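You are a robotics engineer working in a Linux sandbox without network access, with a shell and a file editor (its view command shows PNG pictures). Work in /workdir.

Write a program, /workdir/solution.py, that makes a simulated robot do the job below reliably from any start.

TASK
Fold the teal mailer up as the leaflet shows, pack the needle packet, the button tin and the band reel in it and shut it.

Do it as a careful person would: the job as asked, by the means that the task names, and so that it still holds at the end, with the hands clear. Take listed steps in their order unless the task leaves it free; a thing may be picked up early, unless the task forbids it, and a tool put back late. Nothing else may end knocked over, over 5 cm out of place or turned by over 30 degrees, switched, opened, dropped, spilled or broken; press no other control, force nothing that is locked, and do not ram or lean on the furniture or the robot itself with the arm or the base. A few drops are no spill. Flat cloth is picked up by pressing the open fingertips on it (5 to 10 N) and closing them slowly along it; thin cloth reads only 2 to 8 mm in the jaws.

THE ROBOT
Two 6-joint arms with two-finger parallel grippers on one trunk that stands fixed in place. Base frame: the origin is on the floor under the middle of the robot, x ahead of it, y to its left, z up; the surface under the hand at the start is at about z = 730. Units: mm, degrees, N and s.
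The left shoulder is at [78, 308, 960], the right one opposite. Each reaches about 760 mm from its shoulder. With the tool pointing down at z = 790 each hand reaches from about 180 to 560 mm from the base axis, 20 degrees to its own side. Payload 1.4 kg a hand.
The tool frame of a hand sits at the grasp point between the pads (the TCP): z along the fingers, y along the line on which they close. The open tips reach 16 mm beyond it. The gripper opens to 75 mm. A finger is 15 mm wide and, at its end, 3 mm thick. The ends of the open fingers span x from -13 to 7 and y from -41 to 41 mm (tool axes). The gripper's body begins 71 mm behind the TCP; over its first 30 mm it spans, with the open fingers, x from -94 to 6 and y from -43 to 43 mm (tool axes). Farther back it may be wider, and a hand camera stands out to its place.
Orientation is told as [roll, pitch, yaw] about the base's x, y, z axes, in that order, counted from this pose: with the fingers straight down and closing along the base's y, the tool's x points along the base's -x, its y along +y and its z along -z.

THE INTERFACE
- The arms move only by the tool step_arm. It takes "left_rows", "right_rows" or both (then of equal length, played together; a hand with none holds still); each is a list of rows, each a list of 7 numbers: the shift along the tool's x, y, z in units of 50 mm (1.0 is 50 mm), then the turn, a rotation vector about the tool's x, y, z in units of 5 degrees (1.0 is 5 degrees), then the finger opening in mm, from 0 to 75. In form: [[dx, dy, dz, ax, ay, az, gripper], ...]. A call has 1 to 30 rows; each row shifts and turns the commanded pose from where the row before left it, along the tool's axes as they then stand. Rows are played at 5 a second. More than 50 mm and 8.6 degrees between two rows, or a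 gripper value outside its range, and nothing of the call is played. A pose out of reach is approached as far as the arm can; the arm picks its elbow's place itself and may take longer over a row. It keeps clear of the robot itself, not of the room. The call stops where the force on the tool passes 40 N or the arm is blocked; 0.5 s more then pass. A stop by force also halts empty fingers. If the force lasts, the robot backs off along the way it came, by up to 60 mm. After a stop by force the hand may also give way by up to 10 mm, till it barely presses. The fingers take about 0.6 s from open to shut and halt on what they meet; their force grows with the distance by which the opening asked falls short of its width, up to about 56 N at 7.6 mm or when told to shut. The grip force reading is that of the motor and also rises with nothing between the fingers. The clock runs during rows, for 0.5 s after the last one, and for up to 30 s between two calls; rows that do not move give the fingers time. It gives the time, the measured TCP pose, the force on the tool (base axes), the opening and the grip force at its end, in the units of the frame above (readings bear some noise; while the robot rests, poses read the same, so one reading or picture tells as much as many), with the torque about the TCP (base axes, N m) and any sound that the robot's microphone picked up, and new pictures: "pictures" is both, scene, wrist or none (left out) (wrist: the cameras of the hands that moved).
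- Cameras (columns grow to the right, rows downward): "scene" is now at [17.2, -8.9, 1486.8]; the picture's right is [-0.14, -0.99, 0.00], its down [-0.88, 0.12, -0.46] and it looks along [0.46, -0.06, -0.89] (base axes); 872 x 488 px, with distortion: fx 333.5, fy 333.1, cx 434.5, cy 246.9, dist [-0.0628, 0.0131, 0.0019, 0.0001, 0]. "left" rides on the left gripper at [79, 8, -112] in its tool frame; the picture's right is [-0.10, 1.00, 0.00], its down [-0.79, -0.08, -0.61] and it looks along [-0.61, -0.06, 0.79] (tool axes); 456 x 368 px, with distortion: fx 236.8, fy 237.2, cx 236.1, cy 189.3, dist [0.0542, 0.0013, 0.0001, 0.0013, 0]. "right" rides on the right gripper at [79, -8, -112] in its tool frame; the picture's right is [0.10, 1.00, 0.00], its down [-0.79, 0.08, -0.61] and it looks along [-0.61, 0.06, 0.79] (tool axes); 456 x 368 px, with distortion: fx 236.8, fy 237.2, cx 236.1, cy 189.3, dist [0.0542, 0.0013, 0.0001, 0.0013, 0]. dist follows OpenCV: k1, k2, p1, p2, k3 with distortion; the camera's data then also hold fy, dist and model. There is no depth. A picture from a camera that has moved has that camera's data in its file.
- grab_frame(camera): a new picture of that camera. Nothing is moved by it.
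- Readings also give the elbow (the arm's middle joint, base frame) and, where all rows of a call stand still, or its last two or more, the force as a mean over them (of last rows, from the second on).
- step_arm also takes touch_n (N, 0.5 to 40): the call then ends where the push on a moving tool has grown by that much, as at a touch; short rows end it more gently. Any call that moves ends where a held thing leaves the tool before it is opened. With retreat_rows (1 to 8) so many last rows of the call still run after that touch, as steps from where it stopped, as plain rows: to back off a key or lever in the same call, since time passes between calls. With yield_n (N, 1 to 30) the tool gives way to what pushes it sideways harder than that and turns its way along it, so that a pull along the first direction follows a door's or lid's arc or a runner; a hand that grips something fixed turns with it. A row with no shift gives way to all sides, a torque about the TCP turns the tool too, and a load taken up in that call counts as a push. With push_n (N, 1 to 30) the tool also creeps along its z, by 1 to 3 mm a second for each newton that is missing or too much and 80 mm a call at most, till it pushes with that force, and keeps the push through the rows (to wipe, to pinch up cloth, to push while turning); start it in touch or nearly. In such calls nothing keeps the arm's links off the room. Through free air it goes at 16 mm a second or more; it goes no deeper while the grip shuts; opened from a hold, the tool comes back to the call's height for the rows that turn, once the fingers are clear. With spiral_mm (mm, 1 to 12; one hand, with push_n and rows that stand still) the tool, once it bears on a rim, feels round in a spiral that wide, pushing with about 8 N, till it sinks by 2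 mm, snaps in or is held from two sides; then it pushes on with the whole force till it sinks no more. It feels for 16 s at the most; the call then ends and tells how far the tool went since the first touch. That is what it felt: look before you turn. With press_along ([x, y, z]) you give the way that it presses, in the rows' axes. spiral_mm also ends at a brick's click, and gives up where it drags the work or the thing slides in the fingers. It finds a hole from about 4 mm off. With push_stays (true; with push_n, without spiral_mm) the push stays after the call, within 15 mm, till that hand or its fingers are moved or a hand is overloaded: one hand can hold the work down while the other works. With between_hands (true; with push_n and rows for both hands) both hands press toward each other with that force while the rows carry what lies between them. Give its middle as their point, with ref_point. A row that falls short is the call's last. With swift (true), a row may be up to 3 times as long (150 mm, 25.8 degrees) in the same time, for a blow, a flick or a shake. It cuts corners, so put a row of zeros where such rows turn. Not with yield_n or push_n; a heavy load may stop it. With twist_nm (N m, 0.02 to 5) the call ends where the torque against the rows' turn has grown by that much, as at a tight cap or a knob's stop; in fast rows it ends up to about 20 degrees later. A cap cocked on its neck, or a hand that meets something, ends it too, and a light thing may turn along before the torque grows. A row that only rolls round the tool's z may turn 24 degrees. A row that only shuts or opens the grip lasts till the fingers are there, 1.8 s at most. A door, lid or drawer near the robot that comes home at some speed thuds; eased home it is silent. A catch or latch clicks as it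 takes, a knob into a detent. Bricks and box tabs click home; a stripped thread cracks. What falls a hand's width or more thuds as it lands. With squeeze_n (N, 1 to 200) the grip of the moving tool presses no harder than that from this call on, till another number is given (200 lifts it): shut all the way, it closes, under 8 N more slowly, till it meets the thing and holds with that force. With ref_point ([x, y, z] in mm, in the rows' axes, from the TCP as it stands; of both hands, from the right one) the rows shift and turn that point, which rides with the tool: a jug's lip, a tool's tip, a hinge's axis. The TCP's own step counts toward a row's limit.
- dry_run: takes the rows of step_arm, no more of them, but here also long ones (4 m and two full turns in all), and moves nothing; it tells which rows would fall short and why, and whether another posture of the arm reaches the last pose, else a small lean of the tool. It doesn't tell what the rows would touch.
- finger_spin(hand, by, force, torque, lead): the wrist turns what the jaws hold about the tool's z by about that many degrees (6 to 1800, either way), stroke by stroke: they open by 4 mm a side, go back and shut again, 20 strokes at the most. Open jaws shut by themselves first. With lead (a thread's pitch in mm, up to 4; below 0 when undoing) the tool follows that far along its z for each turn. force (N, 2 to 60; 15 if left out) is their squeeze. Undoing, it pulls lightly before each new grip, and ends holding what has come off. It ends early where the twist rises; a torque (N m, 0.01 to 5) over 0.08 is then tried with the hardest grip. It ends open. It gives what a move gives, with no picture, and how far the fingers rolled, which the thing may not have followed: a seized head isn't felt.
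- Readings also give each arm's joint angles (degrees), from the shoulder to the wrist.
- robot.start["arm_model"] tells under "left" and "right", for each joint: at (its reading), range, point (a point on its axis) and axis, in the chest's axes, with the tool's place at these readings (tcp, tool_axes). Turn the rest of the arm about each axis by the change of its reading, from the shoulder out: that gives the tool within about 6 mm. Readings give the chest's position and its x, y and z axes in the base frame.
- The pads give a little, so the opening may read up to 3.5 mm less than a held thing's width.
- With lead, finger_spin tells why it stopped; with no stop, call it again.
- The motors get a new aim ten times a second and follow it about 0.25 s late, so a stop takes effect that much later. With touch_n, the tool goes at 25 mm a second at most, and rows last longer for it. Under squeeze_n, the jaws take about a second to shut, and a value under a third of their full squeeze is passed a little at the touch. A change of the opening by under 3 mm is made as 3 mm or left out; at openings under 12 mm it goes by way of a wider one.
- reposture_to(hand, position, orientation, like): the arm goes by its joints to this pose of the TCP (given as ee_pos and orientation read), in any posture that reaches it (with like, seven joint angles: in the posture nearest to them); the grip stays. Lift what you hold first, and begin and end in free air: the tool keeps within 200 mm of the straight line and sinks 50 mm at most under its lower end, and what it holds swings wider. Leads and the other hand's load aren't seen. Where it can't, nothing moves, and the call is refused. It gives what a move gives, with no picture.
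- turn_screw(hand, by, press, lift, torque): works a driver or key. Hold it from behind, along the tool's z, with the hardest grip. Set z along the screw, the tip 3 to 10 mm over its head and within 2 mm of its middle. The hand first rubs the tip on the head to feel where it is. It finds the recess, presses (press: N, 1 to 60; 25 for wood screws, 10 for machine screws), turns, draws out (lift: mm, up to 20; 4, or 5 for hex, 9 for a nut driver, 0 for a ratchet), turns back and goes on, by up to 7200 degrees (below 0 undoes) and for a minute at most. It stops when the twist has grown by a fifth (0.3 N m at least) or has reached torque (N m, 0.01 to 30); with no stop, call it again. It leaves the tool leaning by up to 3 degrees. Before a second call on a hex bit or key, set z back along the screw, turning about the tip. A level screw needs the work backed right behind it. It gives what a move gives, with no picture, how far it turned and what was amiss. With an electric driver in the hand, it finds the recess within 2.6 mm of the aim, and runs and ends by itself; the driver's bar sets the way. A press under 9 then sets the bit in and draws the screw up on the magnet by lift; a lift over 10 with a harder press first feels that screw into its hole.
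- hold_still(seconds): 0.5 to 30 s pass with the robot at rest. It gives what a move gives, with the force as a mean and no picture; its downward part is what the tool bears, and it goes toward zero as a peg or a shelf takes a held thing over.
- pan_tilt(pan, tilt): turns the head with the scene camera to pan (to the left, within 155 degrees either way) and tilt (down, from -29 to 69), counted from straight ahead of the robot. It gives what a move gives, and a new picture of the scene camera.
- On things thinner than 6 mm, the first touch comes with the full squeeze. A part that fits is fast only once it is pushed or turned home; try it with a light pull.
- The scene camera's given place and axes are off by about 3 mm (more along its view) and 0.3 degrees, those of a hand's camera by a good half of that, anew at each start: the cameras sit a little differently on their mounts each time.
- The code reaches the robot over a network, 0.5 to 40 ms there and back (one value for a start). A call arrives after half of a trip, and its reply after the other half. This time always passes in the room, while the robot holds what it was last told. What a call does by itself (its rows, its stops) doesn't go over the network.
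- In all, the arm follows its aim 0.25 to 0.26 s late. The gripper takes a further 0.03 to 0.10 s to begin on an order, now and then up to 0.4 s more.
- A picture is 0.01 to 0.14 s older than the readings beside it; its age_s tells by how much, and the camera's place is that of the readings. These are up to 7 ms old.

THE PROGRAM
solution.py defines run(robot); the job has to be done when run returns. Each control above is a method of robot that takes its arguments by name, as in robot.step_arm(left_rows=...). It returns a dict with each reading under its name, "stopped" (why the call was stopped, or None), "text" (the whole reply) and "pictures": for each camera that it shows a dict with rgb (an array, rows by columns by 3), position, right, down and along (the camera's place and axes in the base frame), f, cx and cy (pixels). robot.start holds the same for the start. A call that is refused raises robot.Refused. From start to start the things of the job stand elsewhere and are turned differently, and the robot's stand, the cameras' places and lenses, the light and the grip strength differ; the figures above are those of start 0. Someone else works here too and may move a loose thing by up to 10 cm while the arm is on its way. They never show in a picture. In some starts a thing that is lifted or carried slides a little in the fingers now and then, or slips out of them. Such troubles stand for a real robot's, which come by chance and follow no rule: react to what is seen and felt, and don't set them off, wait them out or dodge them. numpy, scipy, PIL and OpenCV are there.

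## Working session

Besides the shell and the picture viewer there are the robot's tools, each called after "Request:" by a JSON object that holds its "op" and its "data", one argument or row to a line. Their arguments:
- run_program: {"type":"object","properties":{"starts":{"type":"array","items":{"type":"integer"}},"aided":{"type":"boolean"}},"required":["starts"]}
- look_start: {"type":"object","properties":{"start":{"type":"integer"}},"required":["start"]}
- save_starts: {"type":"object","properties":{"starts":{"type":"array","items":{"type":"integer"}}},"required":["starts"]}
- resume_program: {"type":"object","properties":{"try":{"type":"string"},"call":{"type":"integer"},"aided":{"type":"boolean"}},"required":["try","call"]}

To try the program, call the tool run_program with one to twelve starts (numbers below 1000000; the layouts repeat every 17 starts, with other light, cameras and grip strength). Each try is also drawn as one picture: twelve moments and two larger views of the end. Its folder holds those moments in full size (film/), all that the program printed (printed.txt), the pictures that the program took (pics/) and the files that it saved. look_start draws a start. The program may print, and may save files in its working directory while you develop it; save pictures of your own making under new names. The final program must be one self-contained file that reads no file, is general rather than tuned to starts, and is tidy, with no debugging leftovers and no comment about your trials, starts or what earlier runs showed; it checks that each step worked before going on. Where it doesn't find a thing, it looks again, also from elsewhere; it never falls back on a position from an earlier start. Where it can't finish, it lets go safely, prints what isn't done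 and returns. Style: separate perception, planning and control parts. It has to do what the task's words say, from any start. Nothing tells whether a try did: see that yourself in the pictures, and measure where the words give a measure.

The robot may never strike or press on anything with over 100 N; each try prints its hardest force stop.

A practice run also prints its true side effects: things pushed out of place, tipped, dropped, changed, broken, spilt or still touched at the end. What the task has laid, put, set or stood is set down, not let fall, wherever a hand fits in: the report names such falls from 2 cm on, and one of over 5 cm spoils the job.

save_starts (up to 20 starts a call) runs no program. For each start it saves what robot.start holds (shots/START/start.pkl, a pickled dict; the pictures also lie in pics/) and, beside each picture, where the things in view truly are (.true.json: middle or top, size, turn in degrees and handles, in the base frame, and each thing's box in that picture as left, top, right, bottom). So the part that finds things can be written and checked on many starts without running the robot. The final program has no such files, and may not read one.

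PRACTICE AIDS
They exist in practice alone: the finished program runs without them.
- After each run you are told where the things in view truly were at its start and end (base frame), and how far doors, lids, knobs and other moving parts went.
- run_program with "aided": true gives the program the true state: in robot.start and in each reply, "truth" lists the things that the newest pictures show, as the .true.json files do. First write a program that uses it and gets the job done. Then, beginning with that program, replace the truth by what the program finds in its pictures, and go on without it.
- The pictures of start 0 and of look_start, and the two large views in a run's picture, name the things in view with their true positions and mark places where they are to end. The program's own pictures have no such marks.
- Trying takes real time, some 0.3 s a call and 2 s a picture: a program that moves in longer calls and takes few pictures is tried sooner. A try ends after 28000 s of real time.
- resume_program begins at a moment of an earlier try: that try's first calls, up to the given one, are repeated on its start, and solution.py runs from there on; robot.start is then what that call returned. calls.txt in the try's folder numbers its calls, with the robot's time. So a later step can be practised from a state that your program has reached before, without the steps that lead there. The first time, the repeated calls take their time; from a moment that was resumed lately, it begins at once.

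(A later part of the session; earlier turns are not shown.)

Request:
{"op": "run_program", "data": {
  "starts": [0,2,12,14],
  "aided": true
}}

```text
start 0: the program ran to its end; ended at 124 s after 49 calls; force stops 0; side effects: none; picture: runs/066_start0/film.png
truly, at the start (base frame, mm): teal mailer middle [361.0, -40.0, 731.0], turned -114.0 degrees; needle packet middle [279.0, -385.0, 738.0], turned 75.0 degrees; teal mailer inside top [364.0, -41.0, 733.0], turned -114.0 degrees; button tin middle [325.0, 289.0, 738.0], turned -62.0 degrees; band reel middle [420.0, -286.0, 738.0], turned 69.0 degrees; wing nut middle [335.0, 466.0, 739.0], turned 16.0 degrees; wing nut middle [335.0, 524.0, 739.0], turned 4.0 degrees; heddle block middle [425.0, 565.0, 751.0], turned -84.0 degrees; frame riser middle [265.0, 466.0, 737.0], turned 90.0 degrees; frame riser middle [265.0, 524.0, 737.0], turned 90.0 degrees; wing nut middle [335.0, 582.0, 739.0], turned -8.0 degrees; frame riser middle [265.0, 582.0, 737.0], turned 90.0 degrees; heddle block middle [425.0, 630.0, 751.0], turned -96.0 degrees; wound shuttle middle [510.0, 555.0, 739.0], turned -93.0 degrees; teal mailer right inner wall middle [280.0, -216.0, 731.0], turned to 0.0 degrees (shut 90.0, open 0.0); teal mailer right wall top middle [295.0, -185.0, 731.0], turned to 0.0 degrees (shut 90.0, open 0.0)
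truly, at the end (base frame, mm): teal mailer middle [361.0, -40.0, 731.0], turned -114.0 degrees; needle packet middle [279.0, -385.0, 738.0], turned 75.0 degrees; teal mailer inside top [364.0, -41.0, 733.0], turned -114.0 degrees; button tin middle [325.0, 289.0, 738.0], turned -62.0 degrees; band reel middle [420.0, -286.0, 738.0], turned 69.0 degrees; wing nut middle [335.0, 466.0, 739.0], turned 16.0 degrees; frame riser middle [265.0, 466.0, 737.0], turned 90.0 degrees; wing nut middle [335.0, 524.0, 739.0], turned 4.0 degrees; frame riser middle [265.0, 524.0, 737.0], turned 90.0 degrees; heddle block middle [425.0, 565.0, 751.0], turned -84.0 degrees; wing nut middle [335.0, 582.0, 739.0], turned -8.0 degrees; teal mailer right inner wall middle [280.0, -216.0, 731.0], turned to 0.0 degrees (shut 90.0, open 0.0); frame riser middle [265.0, 582.0, 737.0], turned 90.0 degrees; teal mailer right wall top middle [295.0, -185.0, 731.0], turned to 0.0 degrees (shut 90.0, open 0.0); teal mailer right back ear middle [390.0, -178.0, 731.0], turned to 0.0 degrees (shut 90.0, open 0.0); wound shuttle middle [510.0, 555.0, 739.0], turned -93.0 degrees
truly, parts that move: teal mailer right inner wall turns from 90 (shut) to 0 (open) degrees: 0 at the start, 0 to 0 on the way, 0 at the end; teal mailer right wall top turns from 90 (shut) to 0 (open) degrees: 0 at the start, 0 to 0 on the way, 0 at the end; teal mailer right back ear turns from 90 (shut) to 0 (open) degrees: 0 at the start, 0 to 0 on the way, 0 at the end; teal mailer left outer wall turns from 90 (shut) to 0 (open) degrees: -0 at the start, -0 to -0 on the way, -0 at the end; teal mailer left wall top turns from 90 (shut) to 0 (open) degrees: 0 at the start, 0 to 0 on the way, 0 at the end; teal mailer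 left front ear turns from 90 (shut) to 0 (open) degrees: -0 at the start, -0 to -0 on the way, -0 at the end; teal mailer left inner wall turns from 90 (shut) to 0 (open) degrees: 0 at the start, 0 to 0 on the way, 0 at the end; teal mailer left back ear turns from 90 (shut) to 0 (open) degrees: 0 at the start, 0 to 0 on the way, 0 at the end

start 2: the program ran to its end; ended at 128 s after 49 calls; force stops 0; side effects: none; picture: runs/066_start2/film.png
truly, at the start (base frame, mm): teal mailer middle [339.0, -37.0, 731.0], turned -79.0 degrees; needle packet middle [525.0, -409.0, 738.0], turned 55.0 degrees; teal mailer inside top [343.0, -37.0, 733.0], turned -79.0 degrees; button tin middle [419.0, 280.0, 738.0], turned 139.0 degrees; band reel middle [338.0, -358.0, 738.0], turned -151.0 degrees; wing nut middle [385.0, 516.0, 739.0], turned 16.0 degrees; frame riser middle [315.0, 516.0, 737.0], turned 90.0 degrees; wing nut middle [385.0, 574.0, 739.0], turned 4.0 degrees; teal mailer right inner wall middle [374.0, -228.0, 731.0], turned to 0.0 degrees (shut 90.0, open 0.0); teal mailer right wall top middle [368.0, -194.0, 731.0], turned to 0.0 degrees (shut 90.0, open 0.0); frame riser middle [315.0, 574.0, 737.0], turned 90.0 degrees; teal mailer right front ear middle [277.0, -164.0, 731.0], turned to -0.0 degrees (shut 90.0, open 0.0); teal mailer right outer wall middle [362.0, -160.0, 731.0], turned to -0.0 degrees (shut 90.0, open 0.0); heddle block middle [475.0, 615.0, 751.0], turned -84.0 degrees; wing nut middle [385.0, 632.0, 739.0], turned -8.0 degrees; frame riser middle [315.0, 632.0, 737.0], turned 90.0 degrees
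truly, at the end (base frame, mm): teal mailer middle [339.0, -37.0, 731.0], turned -79.0 degrees; needle packet middle [525.0, -409.0, 738.0], turned 55.0 degrees; teal mailer inside top [343.0, -37.0, 733.0], turned -79.0 degrees; button tin middle [419.0, 280.0, 738.0], turned 139.0 degrees; band reel middle [338.0, -358.0, 738.0], turned -151.0 degrees; frame riser middle [315.0, 516.0, 737.0], turned 90.0 degrees; wing nut middle [385.0, 516.0, 739.0], turned 16.0 degrees; frame riser middle [315.0, 574.0, 737.0], turned 90.0 degrees; wing nut middle [385.0, 574.0, 739.0], turned 4.0 degrees; teal mailer right inner wall middle [374.0, -228.0, 731.0], turned to 0.0 degrees (shut 90.0, open 0.0); teal mailer right wall top middle [368.0, -194.0, 731.0], turned to 0.0 degrees (shut 90.0, open 0.0); frame riser middle [315.0, 632.0, 737.0], turned 90.0 degrees; wing nut middle [385.0, 632.0, 739.0], turned -8.0 degrees; heddle block middle [475.0, 615.0, 751.0], turned -84.0 degrees; teal mailer right outer wall middle [362.0, -160.0, 731.0], turned to -0.0 degrees (shut 90.0, open 0.0); teal mailer right front ear middle [277.0, -164.0, 731.0], turned to -0.0 degrees (shut 90.0, open 0.0)
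truly, parts that move: teal mailer right inner wall turns from 90 (shut) to 0 (open) degrees: 0 at the start, 0 to 0 on the way, 0 at the end; teal mailer right wall top turns from 90 (shut) to 0 (open) degrees: 0 at the start, 0 to 0 on the way, 0 at the end; teal mailer right front ear turns from 90 (shut) to 0 (open) degrees: -0 at the start, -0 to -0 on the way, -0 at the end; teal mailer right outer wall turns from 90 (shut) to 0 (open) degrees: -0 at the start, -0 to -0 on the way, -0 at the end; teal mailer left wall top turns from 90 (shut) to 0 (open) degrees: 0 at the start, 0 to 0 on the way, 0 at the end; teal mailer left back ear turns from 90 (shut) to 0 (open) degrees: 0 at the start, 0 to 0 on the way, 0 at the end; teal mailer left inner wall turns from 90 (shut) to 0 (open) degrees: 0 at the start, 0 to 0 on the way, 0 at the end; teal mailer left outer wall turns from 90 (shut) to 0 (open) degrees: -0 at the start, -0 to -0 on the way, -0 at the end

start 12: the program ran to its end; ended at 128 s after 50 calls; force stops 0; side effects: none; picture: runs/066_start12/film.png
truly, at the start (base frame, mm): teal mailer middle [348.0, -52.0, 731.0], turned -116.0 degrees; needle packet middle [230.0, -369.0, 738.0], turned 148.0 degrees; teal mailer inside top [352.0, -54.0, 733.0], turned -116.0 degrees; button tin middle [272.0, 168.0, 738.0], turned 50.0 degrees; band reel middle [386.0, -449.0, 738.0], turned 95.0 degrees; teal mailer front wall middle [272.0, -15.0, 731.0], turned to 0.0 degrees (shut 90.0, open 0.0); teal mailer left front ear middle [323.0, 87.0, 731.0], turned to -0.0 degrees (shut 90.0, open 0.0); teal mailer left outer wall middle [404.0, 60.0, 731.0], turned to -0.0 degrees (shut 90.0, open 0.0); teal mailer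 right front ear middle [223.0, -117.0, 731.0], turned to -0.0 degrees (shut 90.0, open 0.0); teal mailer left wall top middle [419.0, 91.0, 731.0], turned to 0.0 degrees (shut 90.0, open 0.0); teal mailer right outer wall middle [293.0, -164.0, 731.0], turned to -0.0 degrees (shut 90.0, open 0.0); teal mailer back wall middle [425.0, -90.0, 731.0], turned to -0.0 degrees (shut 90.0, open 0.0); teal mailer left inner wall middle [434.0, 122.0, 731.0], turned to 0.0 degrees (shut 90.0, open 0.0); teal mailer left back ear middle [474.0, 13.0, 731.0], turned to 0.0 degrees (shut 90.0, open 0.0); teal mailer right inner wall middle [263.0, -226.0, 731.0], turned to 0.0 degrees (shut 90.0, open 0.0); teal mailer right wall top middle [278.0, -196.0, 731.0], turned to 0.0 degrees (shut 90.0, open 0.0)
truly, at the end (base frame, mm): teal mailer middle [348.0, -52.0, 731.0], turned -116.0 degrees; needle packet middle [230.0, -369.0, 738.0], turned 148.0 degrees; teal mailer inside top [352.0, -54.0, 733.0], turned -116.0 degrees; button tin middle [272.0, 168.0, 738.0], turned 50.0 degrees; band reel middle [386.0, -449.0, 738.0], turned 95.0 degrees; wing nut middle [335.0, 466.0, 739.0], turned 16.0 degrees; frame riser middle [265.0, 466.0, 737.0], turned 90.0 degrees; wing nut middle [335.0, 524.0, 739.0], turned 4.0 degrees; frame riser middle [265.0, 524.0, 737.0], turned 90.0 degrees; heddle block middle [425.0, 565.0, 751.0], turned -84.0 degrees; wing nut middle [335.0, 582.0, 739.0], turned -8.0 degrees; teal mailer right inner wall middle [263.0, -226.0, 731.0], turned to 0.0 degrees (shut 90.0, open 0.0); frame riser middle [265.0, 582.0, 737.0], turned 90.0 degrees; teal mailer right back ear middle [374.0, -191.0, 731.0], turned to 0.0 degrees (shut 90.0, open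 0.0); teal mailer right wall top middle [278.0, -196.0, 731.0], turned to 0.0 degrees (shut 90.0, open 0.0); teal mailer right lid wing middle [454.0, -222.0, 731.0], turned to 0.0 degrees (shut 90.0, open 0.0)
truly, parts that move: teal mailer front wall turns from 90 (shut) to 0 (open) degrees: 0 at the start, 0 to 0 on the way, 0 at the end; teal mailer left front ear turns from 90 (shut) to 0 (open) degrees: -0 at the start, -0 to -0 on the way, -0 at the end; teal mailer left outer wall turns from 90 (shut) to 0 (open) degrees: -0 at the start, -0 to -0 on the way, -0 at the end; teal mailer right front ear turns from 90 (shut) to 0 (open) degrees: -0 at the start, -0 to -0 on the way, -0 at the end; teal mailer left wall top turns from 90 (shut) to 0 (open) degrees: 0 at the start, 0 to 0 on the way, 0 at the end; teal mailer right outer wall turns from 90 (shut) to 0 (open) degrees: -0 at the start, -0 to -0 on the way, -0 at the end; teal mailer back wall turns from 90 (shut) to 0 (open) degrees: -0 at the start, -0 to -0 on the way, -0 at the end; teal mailer left inner wall turns from 90 (shut) to 0 (open) degrees: 0 at the start, 0 to 0 on the way, 0 at the end

start 14: the program ran to its end; ended at 123 s after 49 calls; force stops 0; side effects: none; picture: runs/066_start14/film.png
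truly, at the start (base frame, mm): teal mailer middle [373.0, -12.0, 731.0], turned -94.0 degrees; needle packet middle [395.0, -305.0, 738.0], turned -67.0 degrees; teal mailer inside top [377.0, -13.0, 733.0], turned -94.0 degrees; button tin middle [302.0, 300.0, 738.0], turned -44.0 degrees; band reel middle [483.0, -226.0, 738.0], turned -127.0 degrees; teal mailer left front ear middle [298.0, 108.0, 731.0], turned to -0.0 degrees (shut 90.0, open 0.0); teal mailer left outer wall middle [382.0, 112.0, 731.0], turned to -0.0 degrees (shut 90.0, open 0.0); teal mailer front wall middle [288.0, -6.0, 731.0], turned to 0.0 degrees (shut 90.0, open 0.0); teal mailer left wall top middle [385.0, 147.0, 731.0], turned to 0.0 degrees (shut 90.0, open 0.0); teal mailer left inner wall middle [388.0, 181.0, 731.0], turned to 0.0 degrees (shut 90.0, open 0.0); teal mailer left back ear middle [465.0, 95.0, 731.0], turned to 0.0 degrees (shut 90.0, open 0.0); teal mailer back wall middle [458.0, -19.0, 731.0], turned to -0.0 degrees (shut 90.0, open 0.0); teal mailer right front ear middle [280.0, -119.0, 731.0], turned to -0.0 degrees (shut 90.0, open 0.0); teal mailer right outer wall middle [363.0, -137.0, 731.0], turned to -0.0 degrees (shut 90.0, open 0.0); teal mailer left lid wing middle [550.0, 79.0, 731.0], turned to 0.0 degrees (shut 90.0, open 0.0); teal mailer lid middle [542.0, -26.0, 731.0], turned to -0.0 degrees (shut 90.0, open 0.0)
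truly, at the end (base frame, mm): teal mailer middle [373.0, -12.0, 731.0], turned -94.0 degrees; needle packet middle [395.0, -305.0, 738.0], turned -67.0 degrees; teal mailer inside top [377.0, -13.0, 733.0], turned -94.0 degrees; button tin middle [302.0, 300.0, 738.0], turned -44.0 degrees; band reel middle [483.0, -226.0, 738.0], turned -127.0 degrees; teal mailer right inner wall middle [357.0, -206.0, 731.0], turned to 0.0 degrees (shut 90.0, open 0.0); frame riser middle [315.0, 616.0, 737.0], turned 90.0 degrees; wing nut middle [385.0, 616.0, 739.0], turned 16.0 degrees; teal mailer left inner wall middle [388.0, 181.0, 731.0], turned to 0.0 degrees (shut 90.0, open 0.0); teal mailer right wall top middle [360.0, -172.0, 731.0], turned to 0.0 degrees (shut 90.0, open 0.0); teal mailer left wall top middle [385.0, 147.0, 731.0], turned to 0.0 degrees (shut 90.0, open 0.0); teal mailer right outer wall middle [363.0, -137.0, 731.0], turned to -0.0 degrees (shut 90.0, open 0.0); frame riser middle [315.0, 674.0, 737.0], turned 90.0 degrees; wing nut middle [385.0, 674.0, 739.0], turned 4.0 degrees; teal mailer right front ear middle [280.0, -119.0, 731.0], turned to -0.0 degrees (shut 90.0, open 0.0); teal mailer right back ear middle [448.0, -132.0, 731.0], turned to 0.0 degrees (shut 90.0, open 0.0)
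truly, parts that move: teal mailer left front ear turns from 90 (shut) to 0 (open) degrees: -0 at the start, -0 to -0 on the way, -0 at the end; teal mailer left outer wall turns from 90 (shut) to 0 (open) degrees: -0 at the start, -0 to -0 on the way, -0 at the end; teal mailer front wall turns from 90 (shut) to 0 (open) degrees: 0 at the start, 0 to 0 on the way, 0 at the end; teal mailer left wall top turns from 90 (shut) to 0 (open) degrees: 0 at the start, 0 to 0 on the way, 0 at the end; teal mailer left inner wall turns from 90 (shut) to 0 (open) degrees: 0 at the start, 0 to 0 on the way, 0 at the end; teal mailer left back ear turns from 90 (shut) to 0 (open) degrees: 0 at the start, 0 to 0 on the way, 0 at the end; teal mailer back wall turns from 90 (shut) to 0 (open) degrees: -0 at the start, -0 to -0 on the way, -0 at the end; teal mailer right front ear turns from 90 (shut) to 0 (open) degrees: -0 at the start, -0 to -0 on the way, -0 at the end
```

```bash
cd /workdir; cat dev/bot2.py
```

```text
from lib import *
from coll import *
import box
OFF={'left':([-0.31,0.61,0.29,-2.15,1.62,0.78],[-8.15,-4.37,1.67],[-0.5,-0.5,-5]),'right':([0.71,0.87,-0.35,-1.35,1.36,-0.8],[-2.44,-0.69,3.25],[1,1.5,-1.5])}
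LAG=np.array([.17,.66,.35,.2,.3,.3])
KP=np.array([80,80,80,10,10,10.])
HH=('left','right')
SH={'front wall':'F','back wall':'B','lid':'Lid','tuck flap':'Tk','left front ear':'lfe','right front ear':'rfe','left back ear':'lbe','right back ear':'rbe','left outer wall':'lo','right outer wall':'ro','left wall top':'lt','right wall top':'rt','left inner wall':'li','right inner wall':'ri','left lid wing':'lw','right lid wing':'rw'}
class Bot2:
    def __init__(s,robot,prev=None):
        s.rb=robot; s.r=robot.start; s.log=[]; s.n=0; s.states={}
        s.I={h:np.zeros(6) for h in HH}
        if prev:
            run,n=prev; s.states=pickle.load(open(f'/workdir/runs/{run}/states.pkl','rb')); s.__dict__.update(s.states[n]); s.states={k:v for k,v in s.states.items() if k<=n}
            s.qc=dict(s.qc); s.qt=dict(s.qt); s.sg=dict(s.sg); s.g=dict(s.g); s.F=dict(s.F); s.I=dict(s.I)
        else:
            s.K={h:Kin(robot.start,h) for h in HH}
            s.qc={h:s.qm(h) for h in HH}; s.qt=dict(s.qc); s.sg={h:np.zeros(6) for h in HH}; s.g={h:75. for h in HH}; s.F={h:np.zeros(3) for h in HH}; s.see(s.r)
    def see(s,r):
        m=mailer(r)
        if m: s.M=Rz(m['yaw']); s.c=np.array([*m['centre'][:2],730.]); s.m=m
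    def qm(s,h): return s.K[h].ik(np.array(s.r[h+'_ee_pos']),Rof(s.r[h+'_orientation']),np.array(s.r[h+'_joint angles'])[J],False)[0]
    def true(s,h,q):
        o=OFF[h]; p,R=s.K[h].fk(q+o[0]); return p+o[1]+R@o[2],R
    def inv(s,h,p,R,q0):
        o=OFF[h]; q,e=s.K[h].ik(p-o[1]-R@o[2],R,q0+o[0],False); q=q-o[0]; K=s.K[h]
        if e>1 or (q<K.rng[:,0]+2).any() or (q>K.rng[:,1]-2).any(): raise ValueError(f'unreachable {h} {p} {q} {e}')
        return q
    def tipoff(s,h,f,g=None):
        return np.array([0,f*((s.g[h] if g is None else g)/2+1),16.])
    def tip(s,h,f=0,target=False):
        p,R=s.true(h,s.qt[h] if target else s.qm(h)); return s.M.T@(p+R@s.tipoff(h,f)-s.c),s.M.T@R
    def rec(s,r,tag=''):
        s.r=r; s.n+=1; s.log.append(dict(r=r,tag=tag,n=s.n))
        if r.get('stopped'): Pr('   STOP',r['stopped'])
        for k in r:
            if not (k.startswith(('left_','right_','chest','head')) or k in('text','time','stopped','pictures','truth','arm_model','taken','stops so far') or 'allow' in k): Pr('   NOTE',k,r[k])
        s.keep()
    def keep(s):
        s.states[s.n]={k:(dict(v) if isinstance(v,dict) else v) for k,v in s.__dict__.items() if k in('K','qc','qt','sg','g','F','M','c','m','n','I')}
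    def move(s,paths,step=20,ang=5,f=None,**k):
        """paths: hand -> [(tip in mailer frame, R in mailer frame, opening)]; f: hand -> finger (-1,0,1) the tip refers to"""
        Q={}; joint=k.pop('joint',0)
        for h,W in paths.items():
            ff=(f or {}).get(h,0); p,R=s.tip(h,ff,True); q=s.qt[h]; Q[h]=[]; g0=s.g[h]; F0=s.F[h]
            for w in W:
                p1=np.array(w[0],float) if w[0] is not None else p; R1=w[1] if len(w)>1 and w[1] is not None else R; g=w[2] if len(w)>2 and w[2] is not None else g0; F1=np.array(w[3],float) if len(w)>3 else F0
                rv=R2rv(R.T@R1); n=int(max(1,np.ceil(np.linalg.norm(p1-p)/step-1e-3),np.ceil(np.linalg.norm(rv)/min(ang,7)-1e-3),np.ceil(abs(g-g0)/15) if ff else 1,np.ceil(np.linalg.norm(F1-F0)/1.5-1e-3)))
                if joint:
                    Ri=s.M@R1; pi=s.c+s.M@p1-Ri@s.tipoff(h,ff,g); w=pi+Ri@[-44,0,-167]; sy=300 if h=='left' else -300
                    q1=s.inv(h,pi,Ri,np.array([np.degrees(np.arctan2(w[1]-sy,w[0]-60))*(-1 if h=='left' else 1),30,70,30,90,0.])); n=int(max(n,np.ceil(np.abs(q1-q).max()/4.5)))
                    Q[h]+=[(q+(q1-q)*i/n,g,F0+(F1-F0)*i/n,Ri@s.tipoff(h,ff,g)) for i in range(1,n+1)]; q=q1; n=0
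                for i in range(1,n+1):
                    gi=g0+(g-g0)*i/n if ff else g
                    Ri=s.M@R@rv2R(rv*i/n); pi=s.c+s.M@(p+(p1-p)*i/n)-Ri@s.tipoff(h,ff,gi)
                    q=s.inv(h,pi,Ri,q); Q[h].append((q,gi,F0+(F1-F0)*i/n,Ri@s.tipoff(h,ff,gi)))
                p,R,g0,F0=p1,R1,g,F1
        N=max(map(len,Q.values()))
        for h in Q: Q[h]+=[Q[h][-1]]*(N-len(Q[h]))
        pic=k.pop('pic',None); ad=k.pop('adapt',0); I0=dict(s.I)
        lim=np.array([2,2,2,8,8,8.]); I1={h:np.clip(s.I[h]+ad*(s.qt[h]-s.qm(h))*(getattr(s.rb,'stub',0)!=1),-lim,lim) if ad else s.I[h]*k.get('keep',0) for h in Q}; k.pop('keep',0)
        cl=[]
        for i in range(N):
            Sp={h:spheres(s.K[h],h,*(Q[h][i][:2] if h in Q else (s.qt[h],s.g[h]))) for h in HH}
            cl.append([*np.min([body_clear(Sp[h][0]+OFF[h][1],Sp[h][1]) for h in Q],0),arms_clear(Sp['left'],Sp['right'])[0]])
        cl=np.array(cl)
        A=k.pop('A',getattr(s,'A',None))
        if A is not None and getattr(s.rb,'stub',0)==1:
            worst={}
            for i in range(N):
                Ai=A(i/max(1,N-1)) if callable(A) else A
                for h in [h for h in HH if h in Q or s.g[h]>0]:
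                    C,r=spheres(s.K[h],h,*(Q[h][i][:2] if h in Q else (s.qt[h],s.g[h]))); C=(C-s.c)@s.M
                    far=np.ones(len(r),bool); far[[13,14,15,21,22,23]]=False
                    for kk,v in {**box.clear(Ai,C[far],r[far]),'table':(C[far,2]-r[far]).min()}.items():
                        if not(kk=='F' and s.g[h]==0 and Ai.get('F')==90 and v>-8) and v<min(8,worst.get(h[0]+':'+kk,(99,))[0]): worst[h[0]+':'+kk]=(round(v),i)
            if worst: Pr('   near before',s.n+1,N,worst)
        if getattr(s.rb,'stub',0)==1:
            for h in Q:
                qq=np.array([x[0] for x in Q[h]]); mg=np.minimum(qq-s.K[h].rng[:,0],s.K[h].rng[:,1]-qq).min(0)
                if mg.min()<8: Pr('   joint before',s.n+1,h,mg.argmin()+1,mg.min().round())
        if (cl.min(0)<[16,20,10,5]).any(): Pr('   tight before',s.n+1,cl.min(0),cl.argmin(0),N)
        for i in range(0,N,30):
            rows={}
            for h in Q:
                rows[h]=[]
                for j,(q,g,F,lev) in enumerate(Q[h][i:i+30]):
                    s.I[h]=I0[h]+(I1[h]-I0[h])*(i+j+1)/N
                    s.sg[h]=np.clip(s.sg[h]+(q-s.qt[h])/0.15,-1,1); qc=q+s.I[h]+LAG*s.sg[h]+np.degrees(s.jt(h,q,lev).T@(s.M@F)/KP); s.F[h]=F
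                    p,R=s.K[h].fk(s.qc[h]); p1,R1=s.K[h].fk(qc)
                    rv=R2rv(R.T@R1)
                    if np.linalg.norm(rv)>8.4: R1=R@rv2R(rv*8.4/np.linalg.norm(rv)); qc=s.K[h].ik(p1,R1,qc,False)[0]
                    rows[h].append([float(x) for x in(*(R.T@(p1-p)/50),*(R2rv(R.T@R1)/5),g)]); s.qc[h]=qc; s.qt[h]=q; s.g[h]=g
            kk=dict(k)
            if pic and i+30>=N: kk['pictures']=pic
            r=s.rb.step_arm(**{h+'_rows':rows[h] for h in rows},**kk); s.rec(r)
            bad=[h for h in HH if r['stopped'] or any(x.startswith(h+' hand') for x in r)]
            for h in bad: s.qc[h]=s.qm(h); s.qt[h]=s.qm(h); s.sg[h]=np.zeros(6); s.F[h]=np.zeros(3); s.I[h]=np.zeros(6); s.keep()
            if bad and not r['stopped']: raise ValueError('short')
            if bad: break
        for h in Q: s.show(h,(f or {}).get(h,0))
        if pic: s.tell(r)
        return r
    def jt(s,h,q,lev):
        Jm=s.K[h].jac(q); return (Jm[:3]*180/np.pi+np.cross(Jm[3:].T,lev).T)/1000
    def force(s,h,f=0,net=0):
        q=s.qm(h); Jt=s.jt(h,q,s.true(h,q)[1]@s.tipoff(h,f)); W=1/(np.radians(LAG+.15)*KP)
        return s.M.T@np.linalg.lstsq(Jt.T*W[:,None],np.radians(s.qc[h]-q-LAG*s.sg[h]*net)*KP*W,rcond=None)[0]
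    def go(s,h,*W,f=0,**k): return s.move({h:list(W)},f={h:f},**k)
    def show(s,h,f=0):
        p,R=s.tip(h,f); t,T=s.tip(h,f,True)
        Pr(f'#{s.n} {h[0]} tip',p,'err',p-t,'F',s.force(h,f),'o',s.r[h+'_opening'])
    def tell(s,r):
        m=mailer(r); d=''
        if m: d=f"{s.M.T@(m['centre']-s.c)} {m['yaw']-s.m['yaw']} tilt {m['tilt']}"
        Pr('     ',d,' '.join(f'{SH[k]}={v:.0f}' for k,v in sorted(angles(r).items()) if abs(v)>.9))
    def look(s,cam='scene',update=False):
        r=s.rb.grab_frame(camera=cam); s.n+=1; s.log.append(dict(r=r,tag='grab',n=s.n,state=s.r)); s.tell(r)
        if update: s.see(r)
        s.keep(); return r
    def save(s):
        pickle.dump(dict(start=s.rb.start,log=s.log),open('log.pkl','wb')); pickle.dump(s.states,open('states.pkl','wb'))
def T(az,tilt,roll=0,side=0):
    """tool in the mailer frame; az counted from +Y toward -X (left)"""
    return tool(az+90,tilt,roll,side)
def runner(fn,prev=None):
    def run(robot):
        b=Bot2(robot,prev)
        try: fn(b)
        except Exception:
            import traceback; Pr(traceback.format_exc()[-700:])
        finally: b.save()
    return run
```

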